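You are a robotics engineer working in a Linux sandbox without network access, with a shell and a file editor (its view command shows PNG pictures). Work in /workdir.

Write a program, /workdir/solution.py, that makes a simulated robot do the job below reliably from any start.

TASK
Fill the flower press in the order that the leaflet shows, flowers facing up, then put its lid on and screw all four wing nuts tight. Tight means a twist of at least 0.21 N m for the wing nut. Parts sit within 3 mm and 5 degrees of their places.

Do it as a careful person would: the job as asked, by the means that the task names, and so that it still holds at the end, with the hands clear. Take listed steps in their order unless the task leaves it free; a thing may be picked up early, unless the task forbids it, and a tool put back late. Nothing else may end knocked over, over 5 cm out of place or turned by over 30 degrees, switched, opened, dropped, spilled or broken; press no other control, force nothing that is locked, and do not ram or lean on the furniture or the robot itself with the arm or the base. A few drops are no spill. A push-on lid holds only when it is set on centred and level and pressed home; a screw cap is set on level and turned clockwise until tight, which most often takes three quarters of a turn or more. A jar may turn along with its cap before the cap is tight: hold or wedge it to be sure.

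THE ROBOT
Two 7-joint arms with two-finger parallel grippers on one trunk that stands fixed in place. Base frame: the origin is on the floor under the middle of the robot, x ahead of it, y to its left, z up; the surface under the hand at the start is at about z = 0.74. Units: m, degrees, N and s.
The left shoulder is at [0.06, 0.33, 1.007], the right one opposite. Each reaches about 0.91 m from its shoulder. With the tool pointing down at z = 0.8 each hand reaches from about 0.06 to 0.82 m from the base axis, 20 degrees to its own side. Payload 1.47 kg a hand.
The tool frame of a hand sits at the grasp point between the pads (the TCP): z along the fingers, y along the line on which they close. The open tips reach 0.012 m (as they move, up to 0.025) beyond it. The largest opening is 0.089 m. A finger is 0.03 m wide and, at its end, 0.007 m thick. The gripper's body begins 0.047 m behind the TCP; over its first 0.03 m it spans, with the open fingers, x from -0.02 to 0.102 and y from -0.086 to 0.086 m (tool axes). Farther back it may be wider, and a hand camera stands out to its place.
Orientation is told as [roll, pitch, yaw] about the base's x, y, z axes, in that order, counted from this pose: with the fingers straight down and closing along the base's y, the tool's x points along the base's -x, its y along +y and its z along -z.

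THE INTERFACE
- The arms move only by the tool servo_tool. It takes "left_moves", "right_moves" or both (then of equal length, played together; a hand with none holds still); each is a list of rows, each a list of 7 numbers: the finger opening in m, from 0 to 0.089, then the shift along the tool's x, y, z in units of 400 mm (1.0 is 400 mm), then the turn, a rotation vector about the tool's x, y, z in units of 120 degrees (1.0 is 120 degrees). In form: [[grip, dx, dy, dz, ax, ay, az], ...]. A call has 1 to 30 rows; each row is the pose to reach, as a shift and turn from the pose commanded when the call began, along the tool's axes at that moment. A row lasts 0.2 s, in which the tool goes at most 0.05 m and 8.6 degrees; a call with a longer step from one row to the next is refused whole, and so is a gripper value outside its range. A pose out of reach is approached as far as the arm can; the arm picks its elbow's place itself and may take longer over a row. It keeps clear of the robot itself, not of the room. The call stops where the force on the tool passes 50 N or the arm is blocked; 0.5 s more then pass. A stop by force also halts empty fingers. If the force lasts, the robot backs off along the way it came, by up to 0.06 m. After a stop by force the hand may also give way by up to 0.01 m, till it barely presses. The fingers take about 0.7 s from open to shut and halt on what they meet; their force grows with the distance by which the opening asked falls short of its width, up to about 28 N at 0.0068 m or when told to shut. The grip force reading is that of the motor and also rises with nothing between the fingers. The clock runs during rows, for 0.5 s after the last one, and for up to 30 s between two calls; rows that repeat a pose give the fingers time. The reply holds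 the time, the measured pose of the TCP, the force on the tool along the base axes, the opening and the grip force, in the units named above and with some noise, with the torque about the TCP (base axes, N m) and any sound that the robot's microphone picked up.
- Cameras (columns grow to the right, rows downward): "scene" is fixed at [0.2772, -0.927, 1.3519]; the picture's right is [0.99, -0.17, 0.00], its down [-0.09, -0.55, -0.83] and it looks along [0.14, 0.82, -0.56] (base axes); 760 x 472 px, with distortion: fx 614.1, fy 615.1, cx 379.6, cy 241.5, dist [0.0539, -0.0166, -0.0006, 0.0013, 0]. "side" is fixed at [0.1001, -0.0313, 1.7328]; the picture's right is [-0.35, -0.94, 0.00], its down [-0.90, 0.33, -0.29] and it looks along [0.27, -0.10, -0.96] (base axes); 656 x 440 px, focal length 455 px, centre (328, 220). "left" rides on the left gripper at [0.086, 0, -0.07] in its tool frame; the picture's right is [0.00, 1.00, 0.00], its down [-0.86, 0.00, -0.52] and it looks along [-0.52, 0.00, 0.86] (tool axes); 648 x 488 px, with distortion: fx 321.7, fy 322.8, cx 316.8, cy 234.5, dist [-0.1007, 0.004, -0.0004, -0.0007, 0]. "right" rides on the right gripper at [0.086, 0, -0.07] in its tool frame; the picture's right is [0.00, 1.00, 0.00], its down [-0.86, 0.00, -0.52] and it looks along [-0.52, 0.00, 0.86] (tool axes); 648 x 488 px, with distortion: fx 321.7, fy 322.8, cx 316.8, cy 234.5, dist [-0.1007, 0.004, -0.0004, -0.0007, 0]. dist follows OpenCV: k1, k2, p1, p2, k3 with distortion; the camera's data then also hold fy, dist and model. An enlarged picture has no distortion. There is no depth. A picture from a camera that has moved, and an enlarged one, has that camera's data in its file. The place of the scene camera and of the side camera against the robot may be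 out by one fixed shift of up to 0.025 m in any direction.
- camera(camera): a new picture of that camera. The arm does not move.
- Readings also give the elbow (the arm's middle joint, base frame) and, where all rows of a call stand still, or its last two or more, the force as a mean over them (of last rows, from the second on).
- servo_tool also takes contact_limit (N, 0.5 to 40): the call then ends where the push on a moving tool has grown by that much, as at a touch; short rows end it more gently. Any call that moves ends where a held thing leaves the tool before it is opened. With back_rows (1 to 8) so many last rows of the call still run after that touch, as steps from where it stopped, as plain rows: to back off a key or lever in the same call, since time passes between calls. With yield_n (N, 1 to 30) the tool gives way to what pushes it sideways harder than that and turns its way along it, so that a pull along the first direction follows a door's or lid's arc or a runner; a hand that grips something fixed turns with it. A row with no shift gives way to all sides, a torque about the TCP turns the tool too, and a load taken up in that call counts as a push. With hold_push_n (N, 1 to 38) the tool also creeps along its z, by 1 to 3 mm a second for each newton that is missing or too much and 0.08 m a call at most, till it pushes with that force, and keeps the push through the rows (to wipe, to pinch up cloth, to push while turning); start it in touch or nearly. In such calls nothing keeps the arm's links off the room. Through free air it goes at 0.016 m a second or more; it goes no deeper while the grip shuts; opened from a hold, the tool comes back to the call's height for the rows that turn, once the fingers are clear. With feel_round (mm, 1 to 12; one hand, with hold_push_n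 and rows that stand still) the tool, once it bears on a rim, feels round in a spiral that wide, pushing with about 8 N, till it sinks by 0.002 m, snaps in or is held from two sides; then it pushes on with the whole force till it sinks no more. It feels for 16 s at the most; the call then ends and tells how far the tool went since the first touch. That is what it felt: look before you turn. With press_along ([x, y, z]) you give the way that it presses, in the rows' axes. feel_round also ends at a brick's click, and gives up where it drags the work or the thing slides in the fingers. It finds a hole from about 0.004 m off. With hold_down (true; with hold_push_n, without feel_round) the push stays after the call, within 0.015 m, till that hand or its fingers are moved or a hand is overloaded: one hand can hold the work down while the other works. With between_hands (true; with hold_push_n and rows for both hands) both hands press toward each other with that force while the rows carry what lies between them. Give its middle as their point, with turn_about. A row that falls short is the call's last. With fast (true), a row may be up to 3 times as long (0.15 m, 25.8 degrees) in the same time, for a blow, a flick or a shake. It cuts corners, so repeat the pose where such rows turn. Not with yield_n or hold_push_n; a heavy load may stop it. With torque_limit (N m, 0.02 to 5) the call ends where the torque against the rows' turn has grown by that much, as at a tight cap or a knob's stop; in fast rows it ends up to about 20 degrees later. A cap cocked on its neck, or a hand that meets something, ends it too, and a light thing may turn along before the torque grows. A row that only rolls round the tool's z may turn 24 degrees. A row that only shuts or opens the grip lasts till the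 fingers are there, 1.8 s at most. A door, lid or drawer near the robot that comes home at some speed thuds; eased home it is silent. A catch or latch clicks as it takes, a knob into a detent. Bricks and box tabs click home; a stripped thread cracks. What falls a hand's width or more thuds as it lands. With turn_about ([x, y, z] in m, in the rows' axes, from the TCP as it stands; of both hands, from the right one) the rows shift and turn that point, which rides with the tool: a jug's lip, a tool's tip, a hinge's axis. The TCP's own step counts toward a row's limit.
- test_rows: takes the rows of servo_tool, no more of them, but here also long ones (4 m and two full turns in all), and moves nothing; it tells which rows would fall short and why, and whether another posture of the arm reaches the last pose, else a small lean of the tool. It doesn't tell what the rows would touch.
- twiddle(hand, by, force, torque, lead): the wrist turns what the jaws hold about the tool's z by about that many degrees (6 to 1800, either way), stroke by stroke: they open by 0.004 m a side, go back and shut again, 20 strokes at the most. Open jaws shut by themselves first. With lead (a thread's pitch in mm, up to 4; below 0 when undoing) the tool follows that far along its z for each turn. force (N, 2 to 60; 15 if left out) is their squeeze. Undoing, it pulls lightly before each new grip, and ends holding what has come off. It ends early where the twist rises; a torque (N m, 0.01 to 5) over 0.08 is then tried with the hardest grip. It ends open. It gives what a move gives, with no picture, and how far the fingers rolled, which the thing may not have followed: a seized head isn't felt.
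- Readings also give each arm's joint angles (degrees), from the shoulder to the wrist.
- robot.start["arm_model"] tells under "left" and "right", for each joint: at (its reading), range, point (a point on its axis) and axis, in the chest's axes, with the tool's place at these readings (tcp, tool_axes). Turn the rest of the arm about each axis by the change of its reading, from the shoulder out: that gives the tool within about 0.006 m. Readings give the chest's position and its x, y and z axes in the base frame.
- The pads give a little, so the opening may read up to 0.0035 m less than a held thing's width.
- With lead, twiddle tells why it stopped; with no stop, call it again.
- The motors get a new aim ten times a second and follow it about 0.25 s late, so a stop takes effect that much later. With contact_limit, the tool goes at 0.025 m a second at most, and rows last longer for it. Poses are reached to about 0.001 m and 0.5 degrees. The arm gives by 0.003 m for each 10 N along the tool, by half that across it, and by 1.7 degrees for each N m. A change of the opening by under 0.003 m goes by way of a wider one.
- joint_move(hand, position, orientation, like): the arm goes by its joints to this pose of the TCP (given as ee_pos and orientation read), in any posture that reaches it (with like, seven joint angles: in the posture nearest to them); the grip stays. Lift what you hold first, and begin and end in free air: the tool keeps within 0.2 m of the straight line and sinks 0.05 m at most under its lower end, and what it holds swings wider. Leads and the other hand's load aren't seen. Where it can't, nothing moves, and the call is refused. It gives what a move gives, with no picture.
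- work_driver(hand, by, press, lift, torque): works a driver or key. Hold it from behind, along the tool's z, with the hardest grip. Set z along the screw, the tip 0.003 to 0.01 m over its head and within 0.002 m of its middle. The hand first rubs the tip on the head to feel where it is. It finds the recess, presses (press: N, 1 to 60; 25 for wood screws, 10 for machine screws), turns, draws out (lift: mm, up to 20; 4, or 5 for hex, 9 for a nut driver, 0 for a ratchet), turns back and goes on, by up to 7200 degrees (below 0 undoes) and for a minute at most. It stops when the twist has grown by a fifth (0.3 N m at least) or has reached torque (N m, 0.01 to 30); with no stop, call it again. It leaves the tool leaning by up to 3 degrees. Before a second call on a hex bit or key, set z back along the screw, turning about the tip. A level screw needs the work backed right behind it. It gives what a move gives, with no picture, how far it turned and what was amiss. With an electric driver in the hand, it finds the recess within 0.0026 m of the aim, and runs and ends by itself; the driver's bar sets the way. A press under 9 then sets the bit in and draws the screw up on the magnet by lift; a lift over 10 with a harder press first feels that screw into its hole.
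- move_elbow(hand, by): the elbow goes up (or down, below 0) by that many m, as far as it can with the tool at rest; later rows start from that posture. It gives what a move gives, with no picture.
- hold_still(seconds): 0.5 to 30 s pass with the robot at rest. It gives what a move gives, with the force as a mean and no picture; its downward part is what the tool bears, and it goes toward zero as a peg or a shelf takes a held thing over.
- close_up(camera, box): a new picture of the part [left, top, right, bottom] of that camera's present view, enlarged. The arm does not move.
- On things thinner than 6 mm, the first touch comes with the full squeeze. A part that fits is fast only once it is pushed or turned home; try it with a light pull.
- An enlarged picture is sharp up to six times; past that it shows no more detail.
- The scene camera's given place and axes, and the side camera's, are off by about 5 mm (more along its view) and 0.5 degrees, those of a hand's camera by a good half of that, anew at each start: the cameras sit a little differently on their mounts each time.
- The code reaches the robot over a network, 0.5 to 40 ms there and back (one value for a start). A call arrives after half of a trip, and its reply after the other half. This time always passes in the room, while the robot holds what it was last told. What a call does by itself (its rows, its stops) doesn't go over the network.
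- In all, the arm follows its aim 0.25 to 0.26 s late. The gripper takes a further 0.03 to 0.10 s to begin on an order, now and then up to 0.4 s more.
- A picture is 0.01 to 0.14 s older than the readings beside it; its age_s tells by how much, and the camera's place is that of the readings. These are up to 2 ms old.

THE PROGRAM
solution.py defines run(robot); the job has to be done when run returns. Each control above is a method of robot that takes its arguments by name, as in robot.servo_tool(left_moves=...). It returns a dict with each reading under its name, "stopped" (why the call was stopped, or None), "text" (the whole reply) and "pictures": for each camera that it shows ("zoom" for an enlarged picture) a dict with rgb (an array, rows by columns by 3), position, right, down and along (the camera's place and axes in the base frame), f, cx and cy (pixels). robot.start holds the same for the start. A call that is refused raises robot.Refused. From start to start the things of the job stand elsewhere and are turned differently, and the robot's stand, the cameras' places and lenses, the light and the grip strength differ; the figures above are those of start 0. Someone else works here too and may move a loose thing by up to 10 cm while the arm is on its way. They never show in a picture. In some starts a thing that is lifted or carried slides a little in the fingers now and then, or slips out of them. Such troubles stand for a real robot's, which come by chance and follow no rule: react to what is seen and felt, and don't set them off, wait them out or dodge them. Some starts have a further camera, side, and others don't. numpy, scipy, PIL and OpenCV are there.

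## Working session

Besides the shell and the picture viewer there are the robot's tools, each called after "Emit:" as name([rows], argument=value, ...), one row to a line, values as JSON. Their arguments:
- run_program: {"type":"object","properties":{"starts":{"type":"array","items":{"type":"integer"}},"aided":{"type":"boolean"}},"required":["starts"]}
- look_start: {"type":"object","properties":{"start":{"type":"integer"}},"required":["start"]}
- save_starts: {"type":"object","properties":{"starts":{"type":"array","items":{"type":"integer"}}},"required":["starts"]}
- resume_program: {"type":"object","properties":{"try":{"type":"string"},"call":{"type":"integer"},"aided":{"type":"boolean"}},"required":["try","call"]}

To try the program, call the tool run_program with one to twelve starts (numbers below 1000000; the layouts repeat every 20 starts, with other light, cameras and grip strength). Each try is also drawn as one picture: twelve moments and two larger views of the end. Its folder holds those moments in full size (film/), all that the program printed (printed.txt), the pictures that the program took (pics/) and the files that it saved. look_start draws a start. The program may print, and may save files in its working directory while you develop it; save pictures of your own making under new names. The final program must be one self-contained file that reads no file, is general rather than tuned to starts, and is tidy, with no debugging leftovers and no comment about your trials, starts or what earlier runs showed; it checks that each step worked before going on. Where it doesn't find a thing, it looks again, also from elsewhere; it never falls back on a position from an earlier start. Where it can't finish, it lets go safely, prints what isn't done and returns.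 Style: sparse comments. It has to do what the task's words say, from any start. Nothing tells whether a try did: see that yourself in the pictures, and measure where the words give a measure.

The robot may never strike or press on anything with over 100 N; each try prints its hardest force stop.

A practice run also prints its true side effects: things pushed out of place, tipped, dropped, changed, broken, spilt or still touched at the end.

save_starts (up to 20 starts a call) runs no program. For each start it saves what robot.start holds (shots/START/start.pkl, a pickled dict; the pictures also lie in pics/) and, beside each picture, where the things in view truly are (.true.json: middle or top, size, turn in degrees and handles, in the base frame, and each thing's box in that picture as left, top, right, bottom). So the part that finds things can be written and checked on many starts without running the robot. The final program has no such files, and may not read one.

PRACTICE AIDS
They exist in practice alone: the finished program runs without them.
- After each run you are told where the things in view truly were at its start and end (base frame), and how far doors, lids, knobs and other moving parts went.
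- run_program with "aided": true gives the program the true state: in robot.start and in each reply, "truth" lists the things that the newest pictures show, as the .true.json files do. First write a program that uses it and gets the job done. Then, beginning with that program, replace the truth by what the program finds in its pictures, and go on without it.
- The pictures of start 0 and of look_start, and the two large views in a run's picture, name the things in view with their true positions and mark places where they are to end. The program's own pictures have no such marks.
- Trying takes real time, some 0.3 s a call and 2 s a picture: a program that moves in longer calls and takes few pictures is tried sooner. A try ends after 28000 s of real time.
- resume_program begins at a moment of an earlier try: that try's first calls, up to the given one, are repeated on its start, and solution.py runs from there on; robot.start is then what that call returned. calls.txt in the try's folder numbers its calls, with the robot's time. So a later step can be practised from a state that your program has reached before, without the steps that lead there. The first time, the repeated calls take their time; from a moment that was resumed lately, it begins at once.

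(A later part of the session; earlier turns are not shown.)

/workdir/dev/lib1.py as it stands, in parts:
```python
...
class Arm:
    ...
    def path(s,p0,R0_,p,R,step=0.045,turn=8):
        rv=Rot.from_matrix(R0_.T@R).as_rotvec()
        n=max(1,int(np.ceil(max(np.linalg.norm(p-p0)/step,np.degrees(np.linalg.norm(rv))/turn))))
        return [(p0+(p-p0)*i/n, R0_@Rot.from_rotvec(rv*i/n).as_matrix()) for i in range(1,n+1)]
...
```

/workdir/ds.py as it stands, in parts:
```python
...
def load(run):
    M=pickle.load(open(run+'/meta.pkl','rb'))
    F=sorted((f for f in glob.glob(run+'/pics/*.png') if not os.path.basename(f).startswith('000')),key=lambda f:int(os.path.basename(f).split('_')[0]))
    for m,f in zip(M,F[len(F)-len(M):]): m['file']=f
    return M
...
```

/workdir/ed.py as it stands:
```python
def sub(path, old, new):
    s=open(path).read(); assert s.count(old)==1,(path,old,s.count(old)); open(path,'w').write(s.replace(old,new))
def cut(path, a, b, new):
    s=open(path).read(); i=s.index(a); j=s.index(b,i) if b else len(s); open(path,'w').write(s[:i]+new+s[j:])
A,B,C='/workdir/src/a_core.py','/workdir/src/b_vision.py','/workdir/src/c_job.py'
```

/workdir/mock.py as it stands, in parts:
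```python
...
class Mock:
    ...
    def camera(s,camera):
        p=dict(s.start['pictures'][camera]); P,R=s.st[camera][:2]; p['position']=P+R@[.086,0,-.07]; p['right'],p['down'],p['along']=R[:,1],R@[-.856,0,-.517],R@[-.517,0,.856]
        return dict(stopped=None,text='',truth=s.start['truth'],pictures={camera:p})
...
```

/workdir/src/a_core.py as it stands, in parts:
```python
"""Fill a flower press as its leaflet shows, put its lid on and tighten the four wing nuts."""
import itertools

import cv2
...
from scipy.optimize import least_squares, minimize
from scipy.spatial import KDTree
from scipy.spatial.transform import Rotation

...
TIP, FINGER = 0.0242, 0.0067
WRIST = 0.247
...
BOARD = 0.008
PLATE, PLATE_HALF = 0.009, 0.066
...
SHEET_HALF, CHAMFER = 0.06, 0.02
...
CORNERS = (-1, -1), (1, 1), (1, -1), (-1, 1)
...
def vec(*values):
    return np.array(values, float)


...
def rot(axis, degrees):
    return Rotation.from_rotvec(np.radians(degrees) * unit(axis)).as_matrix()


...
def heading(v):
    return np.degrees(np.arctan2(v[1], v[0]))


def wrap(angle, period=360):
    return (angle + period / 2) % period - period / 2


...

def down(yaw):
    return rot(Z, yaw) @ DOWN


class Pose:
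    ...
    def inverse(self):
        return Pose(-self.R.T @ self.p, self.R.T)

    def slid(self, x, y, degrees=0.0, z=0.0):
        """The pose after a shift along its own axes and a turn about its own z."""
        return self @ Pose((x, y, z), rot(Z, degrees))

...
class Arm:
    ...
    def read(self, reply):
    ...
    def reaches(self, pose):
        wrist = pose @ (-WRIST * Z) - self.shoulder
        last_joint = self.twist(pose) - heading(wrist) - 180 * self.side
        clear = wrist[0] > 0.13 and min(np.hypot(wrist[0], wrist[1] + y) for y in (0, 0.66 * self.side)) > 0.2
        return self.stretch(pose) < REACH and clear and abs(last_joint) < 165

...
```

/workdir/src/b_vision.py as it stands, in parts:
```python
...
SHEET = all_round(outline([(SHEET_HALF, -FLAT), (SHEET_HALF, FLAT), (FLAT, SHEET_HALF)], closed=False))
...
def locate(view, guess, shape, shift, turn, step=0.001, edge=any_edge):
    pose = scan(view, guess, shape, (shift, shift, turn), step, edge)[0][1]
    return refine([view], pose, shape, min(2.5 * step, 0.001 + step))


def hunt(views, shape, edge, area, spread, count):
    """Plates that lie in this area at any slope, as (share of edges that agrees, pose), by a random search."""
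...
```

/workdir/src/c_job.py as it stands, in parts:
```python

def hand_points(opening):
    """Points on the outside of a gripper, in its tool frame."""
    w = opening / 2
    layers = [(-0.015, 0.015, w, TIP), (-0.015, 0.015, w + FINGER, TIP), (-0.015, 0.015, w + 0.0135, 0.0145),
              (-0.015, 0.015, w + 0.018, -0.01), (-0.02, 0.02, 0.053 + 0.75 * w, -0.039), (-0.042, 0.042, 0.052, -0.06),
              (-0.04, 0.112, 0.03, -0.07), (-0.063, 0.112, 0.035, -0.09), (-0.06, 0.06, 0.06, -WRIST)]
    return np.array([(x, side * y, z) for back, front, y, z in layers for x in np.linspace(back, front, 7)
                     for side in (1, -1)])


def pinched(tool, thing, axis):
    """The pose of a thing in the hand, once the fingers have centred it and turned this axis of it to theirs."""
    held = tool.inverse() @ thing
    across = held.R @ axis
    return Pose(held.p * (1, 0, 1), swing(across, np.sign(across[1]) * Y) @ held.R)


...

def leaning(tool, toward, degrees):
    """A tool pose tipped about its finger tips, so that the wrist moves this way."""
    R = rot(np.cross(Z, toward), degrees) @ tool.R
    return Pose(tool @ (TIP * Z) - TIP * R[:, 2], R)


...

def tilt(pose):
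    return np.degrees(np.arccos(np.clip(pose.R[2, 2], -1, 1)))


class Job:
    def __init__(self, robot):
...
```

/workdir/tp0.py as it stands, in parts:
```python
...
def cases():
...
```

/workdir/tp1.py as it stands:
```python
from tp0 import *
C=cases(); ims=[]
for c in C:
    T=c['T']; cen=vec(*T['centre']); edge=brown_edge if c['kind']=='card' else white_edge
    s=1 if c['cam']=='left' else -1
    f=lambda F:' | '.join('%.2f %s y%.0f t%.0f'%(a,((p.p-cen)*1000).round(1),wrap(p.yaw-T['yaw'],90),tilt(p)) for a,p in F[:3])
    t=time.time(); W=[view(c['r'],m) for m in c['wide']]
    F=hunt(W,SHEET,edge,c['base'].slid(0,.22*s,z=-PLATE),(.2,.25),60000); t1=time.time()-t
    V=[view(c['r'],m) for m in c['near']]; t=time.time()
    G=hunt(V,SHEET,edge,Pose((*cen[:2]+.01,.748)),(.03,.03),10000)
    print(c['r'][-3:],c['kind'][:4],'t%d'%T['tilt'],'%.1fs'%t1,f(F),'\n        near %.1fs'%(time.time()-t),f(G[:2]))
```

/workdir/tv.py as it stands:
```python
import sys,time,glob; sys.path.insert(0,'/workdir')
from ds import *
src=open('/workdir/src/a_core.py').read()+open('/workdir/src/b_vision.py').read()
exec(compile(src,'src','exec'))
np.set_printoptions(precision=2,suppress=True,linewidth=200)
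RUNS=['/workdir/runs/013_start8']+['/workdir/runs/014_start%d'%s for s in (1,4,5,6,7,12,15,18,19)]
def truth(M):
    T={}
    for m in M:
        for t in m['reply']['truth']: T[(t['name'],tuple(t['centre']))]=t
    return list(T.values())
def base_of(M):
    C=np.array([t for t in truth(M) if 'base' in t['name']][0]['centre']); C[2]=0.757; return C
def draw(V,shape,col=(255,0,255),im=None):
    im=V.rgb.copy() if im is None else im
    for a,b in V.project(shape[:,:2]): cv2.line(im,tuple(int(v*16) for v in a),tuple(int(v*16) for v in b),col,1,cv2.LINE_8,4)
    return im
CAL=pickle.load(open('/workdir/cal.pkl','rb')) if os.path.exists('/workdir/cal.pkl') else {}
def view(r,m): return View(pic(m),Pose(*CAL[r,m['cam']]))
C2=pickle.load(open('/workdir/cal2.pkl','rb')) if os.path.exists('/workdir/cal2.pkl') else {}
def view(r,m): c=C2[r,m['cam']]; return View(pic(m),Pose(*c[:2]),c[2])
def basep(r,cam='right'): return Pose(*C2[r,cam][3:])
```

```bash
cd /workdir && python3 - <<'E'
from ed import *
s='''def tilt(pose):
    return np.degrees(np.arccos(np.clip(pose.R[2, 2], -1, 1)))


'''
sub(C,s,'')
sub(A,'def down(yaw):',s+'def down(yaw):')
E
python3 tp1.py
```

```text
103 card t14 5.5s 0.91 [ 0.9  0.8 -0.3] y0 t14 | 0.91 [ 0.9  0.8 -0.3] y0 t14 | 0.91 [ 0.9  0.8 -0.2] y0 t14 
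        near 6.1s 0.92 [-0.6  0.8  1.2] y0 t14 | 0.92 [-0.6  0.8  1.2] y0 t14
t80 card t9 5.6s 0.94 [ 2.5 -0.5  1.3] y1 t9 | 0.93 [ 2.5 -0.5  1.3] y1 t9 | 0.59 [ -30.6 -162.    48.3] y-34 t17 
        near 4.2s 0.91 [0.3 0.1 0.9] y0 t9 | 0.24 [ -7.3   1.8 -10.4] y-12 t17
t80 pans t10 5.9s 1.00 [ 1.1  1.5 -5.9] y-0 t9 | 1.00 [ 1.1  1.5 -5.9] y-0 t9 | 1.00 [ 1.1  1.5 -6. ] y-0 t9 
        near 3.7s 0.98 [ 0.2 -0.1  1.1] y-0 t9 | 0.50 [ 2.3 -3.1 15.6] y-2 t17
t81 pans t24 4.7s 1.00 [ 1.4  1.5 -2.8] y-5 t24 | 1.00 [ 1.4  1.5 -2.8] y-5 t24 | 1.00 [ 1.4  1.5 -2.8] y-5 t24 
        near 5.5s 0.93 [ 0.6 -1.   1.4] y0 t23 | 0.61 [ 1.6 -0.6 -3.3] y-1 t20
t81 card t14 4.4s 0.91 [ 0.3 -0.8  2.3] y0 t14 | 0.91 [ 0.3 -0.8  2.2] y0 t14 | 0.91 [ 0.3 -0.8  2.2] y0 t14 
        near 4.6s 0.94 [-1.2 -0.5  1.6] y0 t14 | 0.94 [-1.2 -0.5  1.6] y0 t14
t84 card t13 6.4s 1.00 [1.3 0.2 0.1] y0 t12 | 1.00 [1.3 0.2 0.1] y0 t12 | 0.99 [1.3 0.2 0.2] y-0 t12 
        near 4.0s 0.95 [0.  0.7 0.8] y-0 t13 | 0.48 [-1.6  0.4 -6.2] y-0 t5
t84 fern t0 5.7s 1.00 [-0.9 -0.8 -3.4] y-0 t0 | 1.00 [-0.9 -0.8 -3.3] y-0 t0 | 1.00 [-0.9 -0.8 -3.3] y-0 t0 
        near 3.6s 1.00 [-1.2 -0.8  1.6] y-1 t0 | 0.53 [-3.1 -0.2 10.8] y-0 t10
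t85 pans t4 5.2s 1.00 [ 0.2  0.6 -0.2] y0 t4 | 1.00 [ 0.2  0.6 -0.2] y0 t4 | 1.00 [ 0.2  0.6 -0.2] y0 t4 
        near 4.2s 1.00 [ 0.5 -0.6  1.9] y0 t4 | 0.52 [-0.8  0.8 10.8] y-1 t10
t85 card t13 5.6s 0.97 [ 0.2 -0.2 -3.7] y0 t13 | 0.97 [ 0.2 -0.1 -3.7] y0 t13 | 0.97 [ 0.2 -0.2 -3.7] y-1 t13 
        near 4.6s 0.92 [-0.1  0.2  0.9] y0 t12 | 0.50 [ 0.3 -2.1 -1. ] y0 t9
t86 card t2 5.1s 0.88 [ 1.9 -0.7  0.9] y1 t1 | 0.88 [ 1.9 -0.7  0.9] y1 t1 | 0.88 [ 1.9 -0.7  0.9] y1 t1 
        near 4.0s 0.94 [ 0.6 -0.9  1.5] y0 t2 | 0.48 [ 2.5 -0.8  9.3] y1 t9
t86 fern t14 5.5s 0.70 [-1.   3.8  3. ] y1 t8 | 0.70 [-1.   3.8  3.1] y1 t8 | 0.70 [-1.   3.9  2.9] y1 t8 
        near 4.9s 0.99 [0.5 0.1 1.4] y1 t14 | 0.59 [ -2.6   8.4 -15.8] y-0 t1
t89 pans t8 5.8s 1.00 [-0.4  1.7  0.2] y0 t8 | 1.00 [-0.4  1.7  0.3] y0 t8 | 1.00 [-0.4  1.7  0.3] y0 t8 
        near 3.3s 1.00 [0.2 0.6 1.8] y0 t8 | 0.32 [-2.   6.  23.1] y3 t28
t89 card t16 5.5s 0.93 [ 0.5  0.4 -2.9] y0 t16 | 0.93 [ 0.5  0.3 -2.9] y0 t16 | 0.93 [ 0.5  0.4 -2.9] y0 t16 
        near 5.4s 0.96 [-0.5  0.9  1. ] y0 t17 | 0.66 [-0.4  0.8  0.4] y0 t16
t90 card t9 4.9s 0.99 [ 1.  -0.5  1.7] y0 t9 | 0.99 [ 1.  -0.5  1.7] y0 t9 | 0.99 [ 1.  -0.5  1.7] y0 t9 
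        near 3.9s 0.99 [-0.8  0.2  1.1] y-0 t9 | 0.98 [-0.8  0.2  1.1] y-0 t9
t90 mari t10 3.2s 1.00 [-0.7  0.3  1.4] y0 t9 | 1.00 [-0.7  0.3  1.4] y0 t9 | 1.00 [-0.7  0.3  1.4] y0 t9 
        near 3.2s 0.92 [-1.1 -0.1  0.7] y0 t9 | 0.52 [0.5 1.  9.7] y2 t10
t91 card t10 4.0s 0.95 [1.2 0.7 2.3] y1 t9 | 0.95 [1.2 0.7 2.2] y1 t9 | 0.59 [ -41.1 -323.1   -5.9] y-21 t4 
        near 2.6s 0.93 [0.3 0.8 1.7] y0 t10 | 0.46 [-2.7  1.3 -6.5] y0 t4
t91 pans t20 3.3s 1.00 [-0.1  3.5 -3.2] y1 t19 | 1.00 [-0.1  3.5 -3.2] y1 t19 | 1.00 [-0.1  3.5 -3.2] y1 t19 
        near 3.3s 0.98 [-1.2  0.   0.9] y1 t19 | 0.45 [-0.7 -1.6 -5. ] y1 t13
t92 card t19 3.4s 0.97 [ 0.7 -1.5 -4.7] y-0 t19 | 0.95 [ 0.7 -1.5 -4.5] y-0 t19 | 0.95 [ 0.7 -1.5 -4.5] y-0 t19 
        near 3.2s 0.98 [-0.2  0.2  0.7] y-0 t18 | 0.66 [-0.3  0.2  1.1] y-0 t18
t92 mari t10 4.2s 1.00 [ 1.   1.5 -4.1] y-0 t11 | 1.00 [ 1.   1.4 -4.1] y1 t11 | 1.00 [ 1.   1.4 -4.1] y-0 t11 
        near 4.5s 0.98 [1.3 0.2 0.8] y1 t10 | 0.44 [ 2.8 -1.9 10.2] y-1 t18
```

```bash
cd /workdir && python3 - <<'E'
from tp0 import *
C=cases()
T=truth(C[1]['M'][:14]); b=C[1]['base'].p
for t in T: print(t['name'],((np.array(t['centre'])-b)*1000).round(),t['size'],t['yaw'],t.get('foot_top_z'))
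E
cat dev/fake.py mock.py mockall.sh
```

```text
corrugated card [-120.  325.   52.] [0.12, 0.12, 0.003] -90.0 [0.748, 0.868]
pansy blotter [  34. -175.   52.] [0.12, 0.12, 0.002] -90.0 [0.748, 0.868]
corrugated card [-45. 325.  52.] [0.12, 0.12, 0.003] -90.0 [0.748, 0.868]
fern blotter [ -41. -315.   52.] [0.12, 0.12, 0.002] -90.0 [0.748, 0.868]
corrugated card [ 30. 325.  52.] [0.12, 0.12, 0.003] -90.0 [0.748, 0.868]
marigold blotter [-116. -190.   52.] [0.12, 0.12, 0.002] -90.0 [0.748, 0.868]
flower press lid [ 20. 168.   4.] [0.132, 0.132, 0.025] -90.0 [0.748, 0.773]
wing nut [   4. -132.   -0.] [0.03, 0.013, 0.017] 111.0 [0.748, 0.765]
wing nut [125. 150.  -0.] [0.03, 0.013, 0.017] -135.0 [0.748, 0.765]
wing nut [-124.  237.   -0.] [0.03, 0.013, 0.017] -106.0 [0.748, 0.765]
wing nut [ -61. -106.   -0.] [0.03, 0.013, 0.017] 136.0 [0.748, 0.765]
flower press base [ 0. -0. 12.] [0.132, 0.132, 0.04] -90.0 [0.748, 0.788]
flower press drawing board [-10.  -0.  -6.] [0.8, 0.3, 0.02] -90.0 [0.74, 0.76]
flower press leaflet [291.  71. 117.] [0.42, 0.193, 0.265] -92.0 [0.74, 1.005]
corrugated card [ 45. 332.   5.] [0.12, 0.12, 0.003] -56.0 [0.746, 0.775]
TT=M.start['truth']; _C=vec(*things(TT,'base')[0]['centre']); _C[2]=0.757
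find_base=lambda v: Pose(_C)
calibrate=lambda v,b,d: (Pose(),Pose(_C))
read_leaflet=lambda v,b: ('pansy','fern','marigold')
find_sheets=lambda v,a,s: [(t['name'].split()[0].replace('corrugated','card'),Pose(t['centre'],STANDING.R)) for t in TT if t['tilt']>80 and 'nut' not in t['name']]
locate=lambda v,g,*a: (g,1.0)
kind_of=lambda v,s: 'card'
_kind=[None]; _st=Job.see_top
def _see_top(s,arm,kind): _kind[0]=kind; r=_st(s,arm,kind); _n[0]+=1; return r.slid(0.002*(_n[0]==1),-0.002*(_n[0]==3))
_n=[9]; Job.see_top=_see_top; kind_of=lambda v,s:_kind[0]
refine=lambda v,p,*a:(p,1.0)
_l=things(TT,'lid')[0]; find_lid=lambda *a: Pose((*_l['centre'][:2],.757),rot(Z,_l['yaw']+90))
def _nut(t):
    R=rot(Z,t['yaw'])
    if t['tilt']>45: R=min((R@rot(Z,f)@rot(X,t['tilt']) for f in (0,180)),key=lambda R:R[0,2])
    return Pose(vec(*t['centre'])-R@NUT_MIDDLE,R)
_N=[_nut(t) for t in things(TT,'nut')]
def _disc(p,r): g=np.mgrid[-r:r+1,-r:r+1].reshape(2,-1).T; g=g[np.hypot(*g.T)<=r]; return p+np.c_[g,0*g[:,0]]/1000
def _box(p,a,b): g=np.mgrid[-a:a+1:2,-b:b+1:2].reshape(2,-1).T; return p+np.c_[g,0*g[:,0]]/1000
_H=[_box(_C+(x,y,0),10,25) for x,y in [(-.12,.325),(-.045,.325),(.03,.325),(.0345,-.175),(-.0405,-.315),(-.1155,-.19)]]+[_box(_C,76,76)]
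_flip=[0]
def brass_spots(v,plane,*a): return [(0.9,n@NUT_MIDDLE) for n in _N],np.concatenate([_disc(n@NUT_MIDDLE,12) for n in _N]+_H)
colour_balance=lambda *a:1.0
follow_slide=lambda v,t,h,s:(h,1.0)
scan=lambda v,p,*a:[(1,p)]
def fit_nut(v,spot): n=min(_N,key=lambda n:np.linalg.norm(n.p-spot)); _L[0]=n; return n,0.9
_L=[0]
_pn=Job.put_nut
def _put(s,arm,held,place,o):
    _N.remove(_L[0]); _N.append(Pose(place.p*(1,1,0)+(0,0,.748),rot(Z,place.yaw)) if tilt(place)<45 else Pose(place.p*(1,1,0)+(0,0,.7573),rot(Z,heading(place.R[:,2])+90)@rot(X,119))); return _pn(s,arm,held,place,o)
Job.put_nut=_put
Arm.check_grip=lambda *a:None
_sn=Job.start_nut
_ON=[]
nut_on_bolt=lambda v,b,c: 33.0 if any(np.linalg.norm((b@vec(c[0]*.053,c[1]*.053,.031))-p)<.01 for p in _ON) else None
def _start(s,*a): _sn(s,*a); _N.remove(_L[0]); _ON.append(a[1]); return True
Job.start_nut=_start
# clearance of the carry
_cs=Job.carry_sheet
def _carry(s,arm,held,th):
    rec=[]; pl=Arm.play
    def play(a,steps,**k): rec.extend(steps); return pl(a,steps,**k)
    Arm.play=play
    try: r=_cs(s,arm,held,th)
    finally: Arm.play=pl
    if not rec: return r
    rest=[vec(*t['centre']) for t in TT if t['tilt']>80 and 'nut' not in t['name'] and all(np.hypot(*(t['centre'][:2]-h))>.02 for h in s.holders)]
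    def dist(P): return min([np.linalg.norm(np.maximum(np.abs(P-c)-(0.0015,.06,.06),0),axis=1).min() for c in rest]+[1])
    hp=hand_points(0.003); hp=np.concatenate([hp]+[a*(1-k)+b*k for k in (.25,.5,.75) for a,b in [(hp[:-14],hp[14:])]]+[hp*(1,0,1)])
    log('   CARRY hand-sheet %.0f sheet-sheet %.0f hand z %.0f sheet z %s stretch %.3f'%(1000*min(dist(p@hp) for p,_ in rec),1000*min(dist(p@held@SHEET[:,0]) for p,_ in rec),1000*min((p@hp)[:,2].min()-.748 for p,_ in rec),[int(1000*((p@held@SHEET[:,0])[:,2].min()-.748)) for p,_ in rec[::3]],max(arm.stretch(p) for p,_ in rec)))
    return r
Job.carry_sheet=_carry
import pickle,sys,json,glob,numpy as np,os,runpy
from scipy.spatial.transform import Rotation as Rot
D=np.diag([-1.,1,-1])
class Refused(Exception): pass
class Mock:
    Refused=Refused
    def __init__(s,k):
        s.start=pickle.load(open(f'/workdir/shots/{k}/start.pkl','rb')); s.t=0
        th={}
        for f in glob.glob(f'/workdir/shots/{k}/pics/*.true.json'):
            for t in json.load(open(f))['things']: th[(t['name'],tuple(t['centre']))]=t
        s.start['truth']=list(th.values()); s.st={}
        for n in ('left','right'): s.st[n]=[np.array(s.start[n+'_ee_pos']),D.copy(),0.089,s.start[n+'_joint angles'][-1]]
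    def reply(s,pics=None):
        r=dict(s.start); r['time']=s.t; r['pictures']=pics or {}; r['text']=''
        for n,(p,R,w,q7) in s.st.items():
            r[n+'_ee_pos']=p; r[n+'_orientation']=Rot.from_matrix(R@D).as_euler('xyz',degrees=True); r[n+'_width']=max(w,0.0028); r[n+'_joint angles']=[0]*6+[q7]
        return r
    def servo_tool(s,**kw):
        for n in s.st:
            rows=kw.get(n+'_moves')
            if rows:
                assert 1<=len(rows)<=30; p0,R0,_,q7=s.st[n]; p,R=p0,R0; sg=1 if n=='left' else -1
                az=lambda p,R: np.degrees(np.arctan2(*(p-0.247*R[:,2]-[0.06,0.33*sg,0])[1::-1]))
                for r in rows:
                    assert 0<=r[0]<=0.089
                    p1=p0+R0@np.array(r[1:4])*0.4; R1=R0@Rot.from_rotvec(np.radians(r[4:])*120).as_matrix()
                    rv=np.degrees(Rot.from_matrix(R.T@R1).as_rotvec())
                    assert np.linalg.norm(p1-p)<0.0501 and (np.linalg.norm(rv)<8.6 or (np.linalg.norm(rv[:2])<0.01 and abs(rv[2])<24)),(p1-p,rv)
                    q7-=sg*(rv[2]+az(p1,R1)-az(p,R)); p,R=p1,R1; s.t+=0.2
                s.st[n]=[p,R,r[0],q7]
        s.t+=0.5; r=s.reply()
        if kw.get('contact_limit')==3 : r['stopped']='touch'
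        r['right_moment']=[0,0,0.4]
        return r
    def camera(s,camera):
        p=dict(s.start['pictures'][camera]); P,R=s.st[camera][:2]; p['position']=P+R@[.086,0,-.07]; p['right'],p['down'],p['along']=R[:,1],R@[-.856,0,-.517],R@[-.517,0,.856]
        return dict(stopped=None,text='',truth=s.start['truth'],pictures={camera:p})
    def close_up(s,camera,box):
        assert 0<=box[0]<box[2]<=648 and 0<=box[1]<box[3]<=488,box
        return dict(stopped=None,text='',truth=s.start['truth'],pictures={'zoom':s.start['pictures'][camera]})
    def joint_move(s,hand,position,orientation,like):
        s.st[hand][:2]=np.array(position),Rot.from_euler('xyz',orientation,degrees=True).as_matrix()@D; s.st[hand][3]=like[-1]; s.t+=3; return s.reply()
    def hold_still(s,seconds): s.t+=seconds; return s.reply()
if __name__=='__main__':
    os.makedirs('/tmp/mock',exist_ok=True); os.chdir('/tmp/mock')
    for k in sys.argv[1:]:
        G={}; exec(compile(open('/workdir/solution.py').read(),'/workdir/solution.py','exec'),G); M=Mock(int(k)); G['M']=M
        exec(open('/workdir/dev/fake.py').read(),G); G['run'](M)
for k in ${@:-$(seq 0 19)}; do python3 mock.py $k > /tmp/o.txt 2>&1; echo "== $k $(cat /tmp/o.txt | tail -2 | cut -c1-200) puts $(grep -c ' put_nut (' /tmp/mock/log.txt) trouble $(grep -c TROUBLE /tmp/mock/log.txt) $(tail -1 /tmp/mock/log.txt)"; cp /tmp/mock/log.txt /tmp/mock/log$k.txt; done
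```

```bash
cd /workdir && cp -r src /tmp/src_ctx6 && cp -r src src_old6 && python3 - <<'E'
import pickle
s=pickle.load(open('shots/0/start.pkl','rb'))
for j in s['arm_model']['left']['joints'] if 'joints' in s['arm_model']['left'] else s['arm_model']['left']: print(j if isinstance(j,str) else j['range'],end=' ')
E
cat > tp2.py <<'E'
from tp0 import *
C=cases(); out=[]
for c in C:
    T=c['T']; cen=vec(*T['centre']); edge=brown_edge if c['kind']=='card' else white_edge
    V=[view(c['r'],m) for m in c['near']]
    a,p=hunt(V,SHEET,edge,Pose((*cen[:2]+.01,.748)),(.03,.03),10000)[0]
    out.append((p.p,p.R))
pickle.dump(out,open('drops.pkl','wb'))
E
python3 tp2.py
```

```text
at range point axis slides tcp tool_axes 
```

```bash
cd /workdir && python3 - <<'E'
import pickle
s=pickle.load(open('shots/0/start.pkl','rb'))
print(s['arm_model']['left']['range'])
E
cat dev/kin.py; cat ed.py; grep -h " fly " runs/026_start90/log.txt | head -20
```

```text
[[-175.0, 175.0], [-116.0, 118.0], [-175.0, 175.0], [-3.0, 181.0], [-175.0, 175.0], [-95.0, 178.0], [-175.0, 175.0]]
import numpy as np
from scipy.spatial.transform import Rotation as Rot
def rodr(a,t):
    K=np.array([[0,-a[2],a[1]],[a[2],0,-a[0]],[-a[1],a[0],0]])
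    return np.eye(3)+np.sin(t)*K+(1-np.cos(t))*K@K
class Kin:
    def __init__(s,start,name):
        m=start['arm_model'][name]; C=np.array(start['chest axes']).T; c=np.array(start['chest position'])
        s.q0=np.radians(m['at']); s.lim=np.radians(m['range'])
        s.P=np.array(m['point'])@C.T+c; s.A=np.array(m['axis'])@C.T; s.A/=np.linalg.norm(s.A,axis=1)[:,None]
        s.t=C@np.array(m['tcp'])+c; s.T=Rot.from_matrix(C@np.array(m['tool_axes']).T).as_matrix()
    def fk(s,q):
        R=np.eye(3); t=np.zeros(3); P=np.zeros((7,3)); A=np.zeros((7,3))
        for i in range(7):
            P[i]=R@s.P[i]+t; A[i]=R@s.A[i]
            M=rodr(s.A[i],q[i]-s.q0[i]); t=t+R@(s.P[i]-M@s.P[i]); R=R@M
        return R@s.t+t,R@s.T,P,A
    def ik(s,p,R,q,it=60,rest=None):
        q=q.copy()
        for k in range(it):
            t,T,P,A=s.fk(q)
            e=np.r_[p-t,0.3*Rot.from_matrix(R@T.T).as_rotvec()]
            if np.linalg.norm(e)<3e-4 and (rest is None or k>15): return q,True
            J=np.vstack([np.cross(A,t-P).T,0.3*A.T])
            Ji=J.T@np.linalg.inv(J@J.T+1e-4*np.eye(6))
            d=Ji@e
            if rest is not None and k<it-10: d+=(np.eye(7)-Ji@J)@(rest-q)*0.2*np.array([1,1,1,1,1,1,0])
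            d*=min(1,0.4/np.abs(d).max())
            q=np.clip(q+d,s.lim[:,0]+0.03,s.lim[:,1]-0.03)
        return q,np.linalg.norm(e)<1e-3
def sub(path, old, new):
    s=open(path).read(); assert s.count(old)==1,(path,old,s.count(old)); open(path,'w').write(s.replace(old,new))
def cut(path, a, b, new):
    s=open(path).read(); i=s.index(a); j=s.index(b,i) if b else len(s); open(path,'w').write(s[:i]+new+s[j:])
A,B,C='/workdir/src/a_core.py','/workdir/src/b_vision.py','/workdir/src/c_job.py'
     fly right t7 [-26 -18  -1 119   0  79 -57] err 0.2
     fly left t14 [-26 -18  -2 119   0  79 -58] err 0.3
     fly right t59 [-26 -18  -1 119   0  79 -58] err 0.7
     fly left t87 [ -34   40   30   86   62   84 -120] err 1.5
     fly left t131 [-27 -18  -1 119   0  79 -58] err 0.9
     fly right t146 [ -51   63   56   50   15   99 -100] err 1.3
     fly right t186 [-27 -18  -1 119   0  79 -58] err 0.8
     fly left t199 [ -28   23   17  106   71   90 -129] err 0.7
     fly left t245 [-26 -18  -1 119   0  79 -57] err 1.3
     fly right t257 [ -59   61   46   43   16  114 -109] err 1.0
     fly right t297 [-27 -18  -1 119   0  79 -58] err 0.5
     fly left t314 [ -30   11   14  123   72   94 -134] err 1.8
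     fly left t350 [-26 -18  -2 119  -1  79 -57] err 1.6
     fly right t357 [ -54   27   19   92   44  106 -129] err 1.1
     fly right t393 [-27 -18  -1 119   0  79 -58] err 1.1
```

```bash
cd /workdir && python3 - <<'E'
from ed import *
cut(C,'def hand_points(opening):','def pinched(','''@functools.cache
def hand_points(opening):
    """Points on the outside of a gripper, in its tool frame."""
    w = opening / 2
    profile = [(w, TIP), (w + FINGER, TIP), (w + 0.0135, 0.0145), (w + 0.018, -0.01), (0.053 + 0.75 * w, -0.039),
               (0.052, -0.06)]
    points = [(x, side * y, z) for a, b in zip(profile, profile[1:]) for y, z in np.linspace(a, b, 5)
              for x in np.linspace(-0.015, 0.015, 7) for side in (1, -1)]
    boxes = [((-0.02, -0.052, -0.06), (0.02, 0.052, -0.039)), ((-0.042, -0.052, -0.14), (0.042, 0.052, -0.06)),
             ((-0.063, -0.035, -0.13), (0, 0.035, -0.09)), ((0, -0.03, -0.11), (0.112, 0.03, -0.07)),
             ((-0.05, -0.055, -WRIST), (0.05, 0.055, -0.14))]
    for box in boxes:
        points += itertools.product(*(np.linspace(a, b, int((b - a) / 0.012) + 2) for a, b in zip(*box)))
    return np.array(points)


class Relief:
    """How high things stand round the press, on a grid of 1 mm in the frame of its base."""

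    def __init__(self):
        x, y = np.mgrid[-350:401, -650:651] / 1000
        self.height = np.maximum(x - 0.16, 0) * 1.38 - PLATE - BOARD
        self.height[(abs(x + 0.01) < 0.151) & (abs(y) < 0.401)] = -PLATE

    @staticmethod
    def cells(points):
        return tuple(np.clip(np.round(points[:, :2] * 1000) + (350, 650), 0, (750, 1300)).astype(int).T)

    def add(self, points):
        np.maximum.at(self.height, self.cells(points), points[:, 2])

    def block(self, top, half_x, half_y):
        self.add(top @ np.mgrid[-half_x:half_x:0.0006, -half_y:half_y:0.0006, :1].reshape(3, -1).T)

    def under(self, points):
        return self.height[self.cells(points)]


''')
sub(A,'import itertools\n','import functools\nimport itertools\n')
sub(A,'from scipy.spatial import KDTree\n','from scipy.spatial import KDTree\n')
sub(C,'''def leaning(''','''def edge_grip(side, slant, along=0.0):
    """A tool pose on the left or right edge of a sheet, in the sheet's frame."""
    R = rot(Z, -side * slant) @ np.array([X, side * Z, -side * Y]).T
    return Pose(vec(along, side * (SHEET_HALF - 0.012), 0) - TIP * R[:, 2], R)


def scoop(edge, depth, slant, dip, roll, gap):
    """A tool pose whose lower pad is this far below an edge (x outward) and reaches this far past it."""
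    R = rot(Z, slant) @ rot(Y, -dip) @ np.array([-roll * Y, roll * Z, -X]).T
    contact = vec(0.015 * abs(np.sin(np.radians(slant))), 0, 0)
    return edge @ Pose(contact - R @ vec(0, -roll * gap, TIP - depth), R)


def leaning(''')
E
cat > tp3.py <<'E'
import sys; sys.path.insert(0,'/workdir')
from tp0 import *
exec(compile(open('src/c_job.py').read(),'c','exec'))
class FakeArm(Arm):
    def __init__(s,name): s.name=name; s.side=1 if name=='left' else -1; s.shoulder=vec(.06,.33*s.side,1.007)
ARMS=[FakeArm('left'),FakeArm('right')]
def hidden(view, plate, points):
    eye, local = plate.inverse() @ view.camera.p, plate.inverse() @ points
    x, y, _ = np.abs(eye + (local - eye) * (eye[2] / (eye - local)[:, 2:])).T
    return (np.maximum(x, y) < .063) & (x + y < .104)
C=cases(); D=pickle.load(open('drops.pkl','rb')); ims=[]
for c,(p,R) in zip(C,D):
    base=c['base']; bi=base.inverse(); th=.003 if c['kind']=='card' else .002; face=Pose(p,R)
    T={(t['name'],tuple(t['centre'])):t for m in c['wide']+c['near'] for t in m['reply']['truth']}.values()
    rel=Relief()
    for x,y in [(-.12,.325),(-.045,.325),(.03,.325),(.0345,-.175),(-.0405,-.315),(-.1155,-.19)]: rel.block(Pose((x,y,.0035)),.011,.025)
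    for t in T:
        q=bi@vec(*t['centre'])
        if 'nut' in t['name']: rel.block(Pose((*q[:2],.009)),.012,.012)
        elif t['tilt']>80: rel.block(Pose((*q[:2],.113)),.008,.065)
        elif 'lid' in t['name']: L=Pose((*q[:2],.0005),rot(Z,t['yaw']+90)); rel.block(L,.068,.068); rel.block(L+.016*Z,.011,.057)
    rel.block(Pose((0,0,.006)),.068,.068)
    for a,b in CORNERS: rel.block(Pose((a*.06,b*.06,0)),.016,.016); rel.block(Pose((a*.053,b*.053,.033)),.005,.005)
    found=[]; t0=time.time()
    for k,along in [(k,a) for k in range(8) for a in ((0,.02,-.02) if k%2==0 else (0,))]:
        edge=face.slid(0,0,45*k,-th).slid(.06 if k%2==0 else .0707,along)
        for slant,roll in itertools.product((0,15,-15,30,-30),(1,-1)):
            for depth,dip in itertools.product((.012,.008,.005,.0035),(0,12,22,30,37,44)):
                tool=scoop(edge,depth,slant,dip,roll,.012); out=tool+edge.R[:,0]*(depth+.006)
                ok=all((lambda P:(P[:,2]>rel.under(P)+.0003).all())(bi@t@hand_points(.024)) for t in (tool,out))
                if ok:
                    arms=[a.name[0] for a in ARMS if a.reaches(tool) and a.reaches(out+.1*Z)]
                    if arms: found.append((depth/(1+abs(slant)/30),depth,round(heading(edge.R[:,0])),along,slant,dip,roll,''.join(arms))); break
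    found.sort(key=lambda f:-f[0])
    best={}
    for f in found: best.setdefault(f[2],f)
    print(c['r'][-3:],c['kind'][:4],'xb%.2f'%base.p[0],'t%.0f'%tilt(face),len(found),' | '.join('d%.1f h%d a%d s%d dip%d r%d %s'%(f[1]*1000,f[2],f[3]*1000,*f[4:]) for f in list(best.values())[:3]),'%.0fs'%(time.time()-t0))
E
python3 tp3.py
```

```text
103 card xb0.58 t14 17 d12.0 h83 a-20 s0 dip30 r1 l | d12.0 h38 a0 s0 dip37 r1 l 3s
t80 card xb0.48 t9 15 d12.0 h124 a0 s0 dip22 r1 l | d8.0 h79 a0 s15 dip37 r1 l 2s
t80 pans xb0.48 t9 14 d8.0 h-84 a-20 s0 dip37 r-1 r | d5.0 h141 a0 s-30 dip44 r1 lr 2s
t81 pans xb0.63 t23 37 d12.0 h90 a0 s0 dip22 r1 l | d12.0 h-47 a0 s-30 dip37 r1 r | d3.5 h133 a0 s0 dip44 r1 lr 3s
t81 card xb0.63 t14 10 d12.0 h83 a-20 s0 dip30 r1 l | d12.0 h39 a0 s15 dip37 r1 l 3s
t84 card xb0.58 t13 3 d5.0 h85 a0 s0 dip37 r1 l 3s
t84 fern xb0.58 t0 28 d8.0 h85 a0 s0 dip37 r1 r | d8.0 h-95 a0 s0 dip37 r1 r | d8.0 h-50 a0 s-30 dip37 r1 r 3s
t85 pans xb0.43 t4 26 d12.0 h81 a-20 s0 dip44 r1 lr | d12.0 h-99 a20 s0 dip37 r-1 r | d12.0 h-54 a0 s0 dip44 r1 r 2s
t85 card xb0.43 t12 14 d12.0 h-177 a20 s30 dip44 r1 r | d12.0 h-132 a0 s-30 dip44 r-1 lr | d5.0 h-86 a-20 s-30 dip30 r1 lr 2s
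t86 card xb0.53 t2 11 d8.0 h91 a-20 s0 dip37 r1 l | d5.0 h-44 a0 s0 dip37 r1 r 2s
t86 fern xb0.53 t14 46 d12.0 h-179 a20 s0 dip22 r1 r | d12.0 h-89 a0 s0 dip0 r-1 r | d3.5 h-44 a0 s-30 dip30 r1 r 2s
t89 pans xb0.43 t8 11 d8.0 h109 a0 s0 dip44 r1 lr | d12.0 h154 a-20 s-15 dip44 r1 lr | d8.0 h-116 a0 s30 dip37 r-1 r 3s
t89 card xb0.43 t17 76 d12.0 h-113 a20 s0 dip30 r1 lr | d12.0 h-22 a20 s0 dip30 r1 l | d12.0 h24 a0 s0 dip30 r1 l 2s
t90 card xb0.63 t9 28 d12.0 h90 a20 s0 dip22 r1 l | d12.0 h44 a0 s30 dip22 r1 l | d3.5 h180 a-20 s15 dip44 r1 lr 2s
t90 mari xb0.63 t9 64 d12.0 h132 a-20 s0 dip37 r1 lr | d12.0 h177 a0 s0 dip30 r1 r | d12.0 h41 a0 s15 dip37 r1 r 2s
t91 card xb0.63 t10 18 d12.0 h111 a0 s0 dip30 r1 l 2s
t91 pans xb0.63 t19 47 d12.0 h-93 a0 s0 dip22 r-1 r | d12.0 h177 a20 s-15 dip44 r1 lr | d12.0 h-140 a0 s-30 dip37 r1 r 2s
t92 card xb0.53 t18 72 d12.0 h-157 a0 s0 dip30 r1 r | d12.0 h-114 a0 s0 dip30 r1 lr | d12.0 h-67 a0 s0 dip44 r1 l 2s
t92 mari xb0.53 t10 28 d12.0 h139 a0 s0 dip22 r1 lr | d12.0 h-175 a-20 s0 dip44 r1 lr | d3.5 h94 a20 s30 dip22 r1 lr 2s
```

```bash
cd /workdir && cat > tp4.py <<'E'
from tp0 import *
pos=[];neg=[]
for r in sorted(glob.glob('/workdir/runs/02[56]_start*')):
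    if not os.path.isdir(r) or (r,'left') not in C2: continue
    M=load(r)
    for k,m in enumerate([m for m in M if m['tag']=='overhead'][:6]):
        S=[t for t in m['reply']['truth'] if ('card' in t['name'] or 'blotter' in t['name']) and np.hypot(*(t['centre']-basep(r).p)[:2])<.01]
        if len(S)!=k+1: continue
        v=view(r,m); b=basep(r,m['cam']); z=sum((.003,.002)[i%2] for i in range(k+1))
        p,a=locate(v,b.slid(0,0,z=z),SHEET,.006,9,.0005); t=max(S,key=lambda t:t['centre'][2])
        pos.append((a,k,r[-2:],*((p.p-t['centre'])[:2]*1000).round(1),round(wrap(p.yaw-t['yaw'],90),1),round(p.yaw-b.yaw,1)))
    for cam in 'left','right':
        m=[m for m in M if m['tag']=='gauge' and m['cam']==cam][2]
        neg.append(locate(view(r,m),basep(r,cam).slid(0,0,z=.003),SHEET,.006,9,.0005)[1])
pos.sort(); print(len(pos)); print([tuple(map(str,p)) for p in pos[:8]]); print('err max',np.abs(np.array([p[3:] for p in pos],float)).max(0)); print(np.sort(neg)[-8:])
for c in cases():
    if np.hypot(*(c['T']['centre']-c['base'].p)[:2])<.07:
        p,a=locate(view(c['r'],c['near'][0]),c['base'].slid(0,0,z=.01 if '86' in c['r'] else .005),SHEET,.006,9,.0005); print(c['r'],a,(p.p-c['base'].p)*1000,p.yaw)
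E
python3 tp4.py; grep -h "see_in_hand" runs/026_start9[02]/log.txt | head -4
```

```text
84
[('0.6590909090909091', '2', '67', '-0.1', '0.3', '-0.4', '-0.2'), ('0.7045454545454546', '4', '83', '-0.3', '-1.2', '-0.6', '0.8'), ('0.7272727272727273', '4', '64', '0.9', '0.6', '-0.5', '-0.5'), ('0.7727272727272727', '4', '76', '-0.1', '-0.6', '0.1', '0.2'), ('0.7954545454545454', '2', '90', '-1.4', '0.0', '-0.2', '-0.3'), ('0.7954545454545454', '4', '74', '-1.4', '0.2', '0.2', '-0.9'), ('0.8181818181818182', '2', '69', '-0.2', '-0.0', '-0.3', '0.6'), ('0.8181818181818182', '3', '64', '0.3', '-0.6', '-0.3', '-1.1')]
err max [1.5 1.4 1.  3. ]
[0.5  0.5  0.5  0.52 0.52 0.52 0.55 0.55]
/workdir/runs/026_start81 0.4318181818181818 [-0.87  4.06  5.  ] 0.33270195190891266
/workdir/runs/026_start86 0.6136363636363636 [-0.33  0.37 10.  ] -0.3075299757351103
/workdir/runs/026_start91 0.45454545454545453 [3.77 4.83 5.  ] 0.3264112158863679
 #49 t105 see_in_hand (left P(6.6,0.0,71.6|-89.8,6.4,6.4) 0.003) -> P(6.3,0.0,71.5|-89.8,6.6,6.6)
 #78 t164 see_in_hand (right P(30.6,0.0,62.4|88.3,20.4,-20.4) 0.002) -> P(30.8,0.0,62.3|88.3,20.5,-20.5)
 #106 t220 see_in_hand (left P(8.4,0.0,70.3|-89.8,6.1,6.1) 0.003) -> P(7.4,-0.0,70.8|-89.8,6.3,6.3)
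 #134 t277 see_in_hand (right P(43.7,-0.0,54.8|87.8,23.4,-23.4) 0.002) -> P(43.6,0.0,55.3|87.7,23.6,-23.6)
```

```bash
cd /workdir && cat > tp5.py <<'E'
from tp0 import *
pos=[];t0=time.time()
for r in sorted(glob.glob('/workdir/runs/02[56]_start*')):
    if not os.path.isdir(r) or (r,'left') not in C2: continue
    M=load(r)
    for k,m in enumerate([m for m in M if m['tag']=='overhead'][:6]):
        S=[t for t in m['reply']['truth'] if ('card' in t['name'] or 'blotter' in t['name']) and np.hypot(*(t['centre']-basep(r).p)[:2])<.01]
        if len(S)!=k+1: continue
        v=view(r,m); b=basep(r,m['cam']); z=sum((.003,.002)[i%2] for i in range(k+1))
        a,p=hunt([v],SHEET,(brown_edge,white_edge)[k%2],b.slid(0,0,z=z-.004),(.02,.02),3000)[0]
        pos.append((a,k,int(r[-2:]),(p.p[2]-b.p[2]-z)*1000,tilt(p)))
pos=np.array(pos); print((time.time()-t0)/len(pos)); print(pos[np.argsort(pos[:,0])[:5]],pos[np.argsort(-pos[:,3])[:5]],pos[np.argsort(pos[:,3])[:3]],pos[np.argsort(-pos[:,4])[:5]],sep='\n')
for c in cases():
    if np.hypot(*(c['T']['centre']-c['base'].p)[:2])<.07:
        z=.01 if '86' in c['r'] else .005
        a,p=hunt([view(c['r'],c['near'][0])],SHEET,white_edge,c['base'].slid(0,0,z=z-.004),(.02,.02),3000)[0]; print(c['r'],a,(p.p-c['base'].p-z*Z)*1000,tilt(p))
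E
python3 tp5.py
```

```text
1.8020423111461459
[[ 0.61  0.   76.   13.02  6.87]
 [ 0.61  0.   83.   17.58 11.39]
 [ 0.61  0.   82.   -9.35 14.24]
 [ 0.64  0.   85.   36.69 12.36]
 [ 0.66  2.   74.   11.53  0.63]]
[[ 0.84  0.   81.   48.06  0.21]
 [ 0.8   0.   92.   47.41  0.04]
 [ 0.91  0.   68.   44.65  0.47]
 [ 0.84  0.   72.   44.64  0.29]
 [ 0.86  0.   61.   42.76  0.25]]
[[ 0.61  0.   82.   -9.35 14.24]
 [ 0.86  4.   83.   -3.2   6.92]
 [ 1.    5.   83.   -1.51  0.46]]
[[ 0.61  0.   82.   -9.35 14.24]
 [ 0.64  0.   85.   36.69 12.36]
 [ 0.61  0.   83.   17.58 11.39]
 [ 0.86  4.   83.   -3.2   6.92]
 [ 0.61  0.   76.   13.02  6.87]]
/workdir/runs/026_start81 0.5 [ 22.78 -26.81  38.35] 60.859654774793285
/workdir/runs/026_start86 1.0 [ 2.41 -7.02 12.41] 14.745000152155638
/workdir/runs/026_start91 1.0 [ -0.45 -22.37  18.69] 19.379169074969948
```

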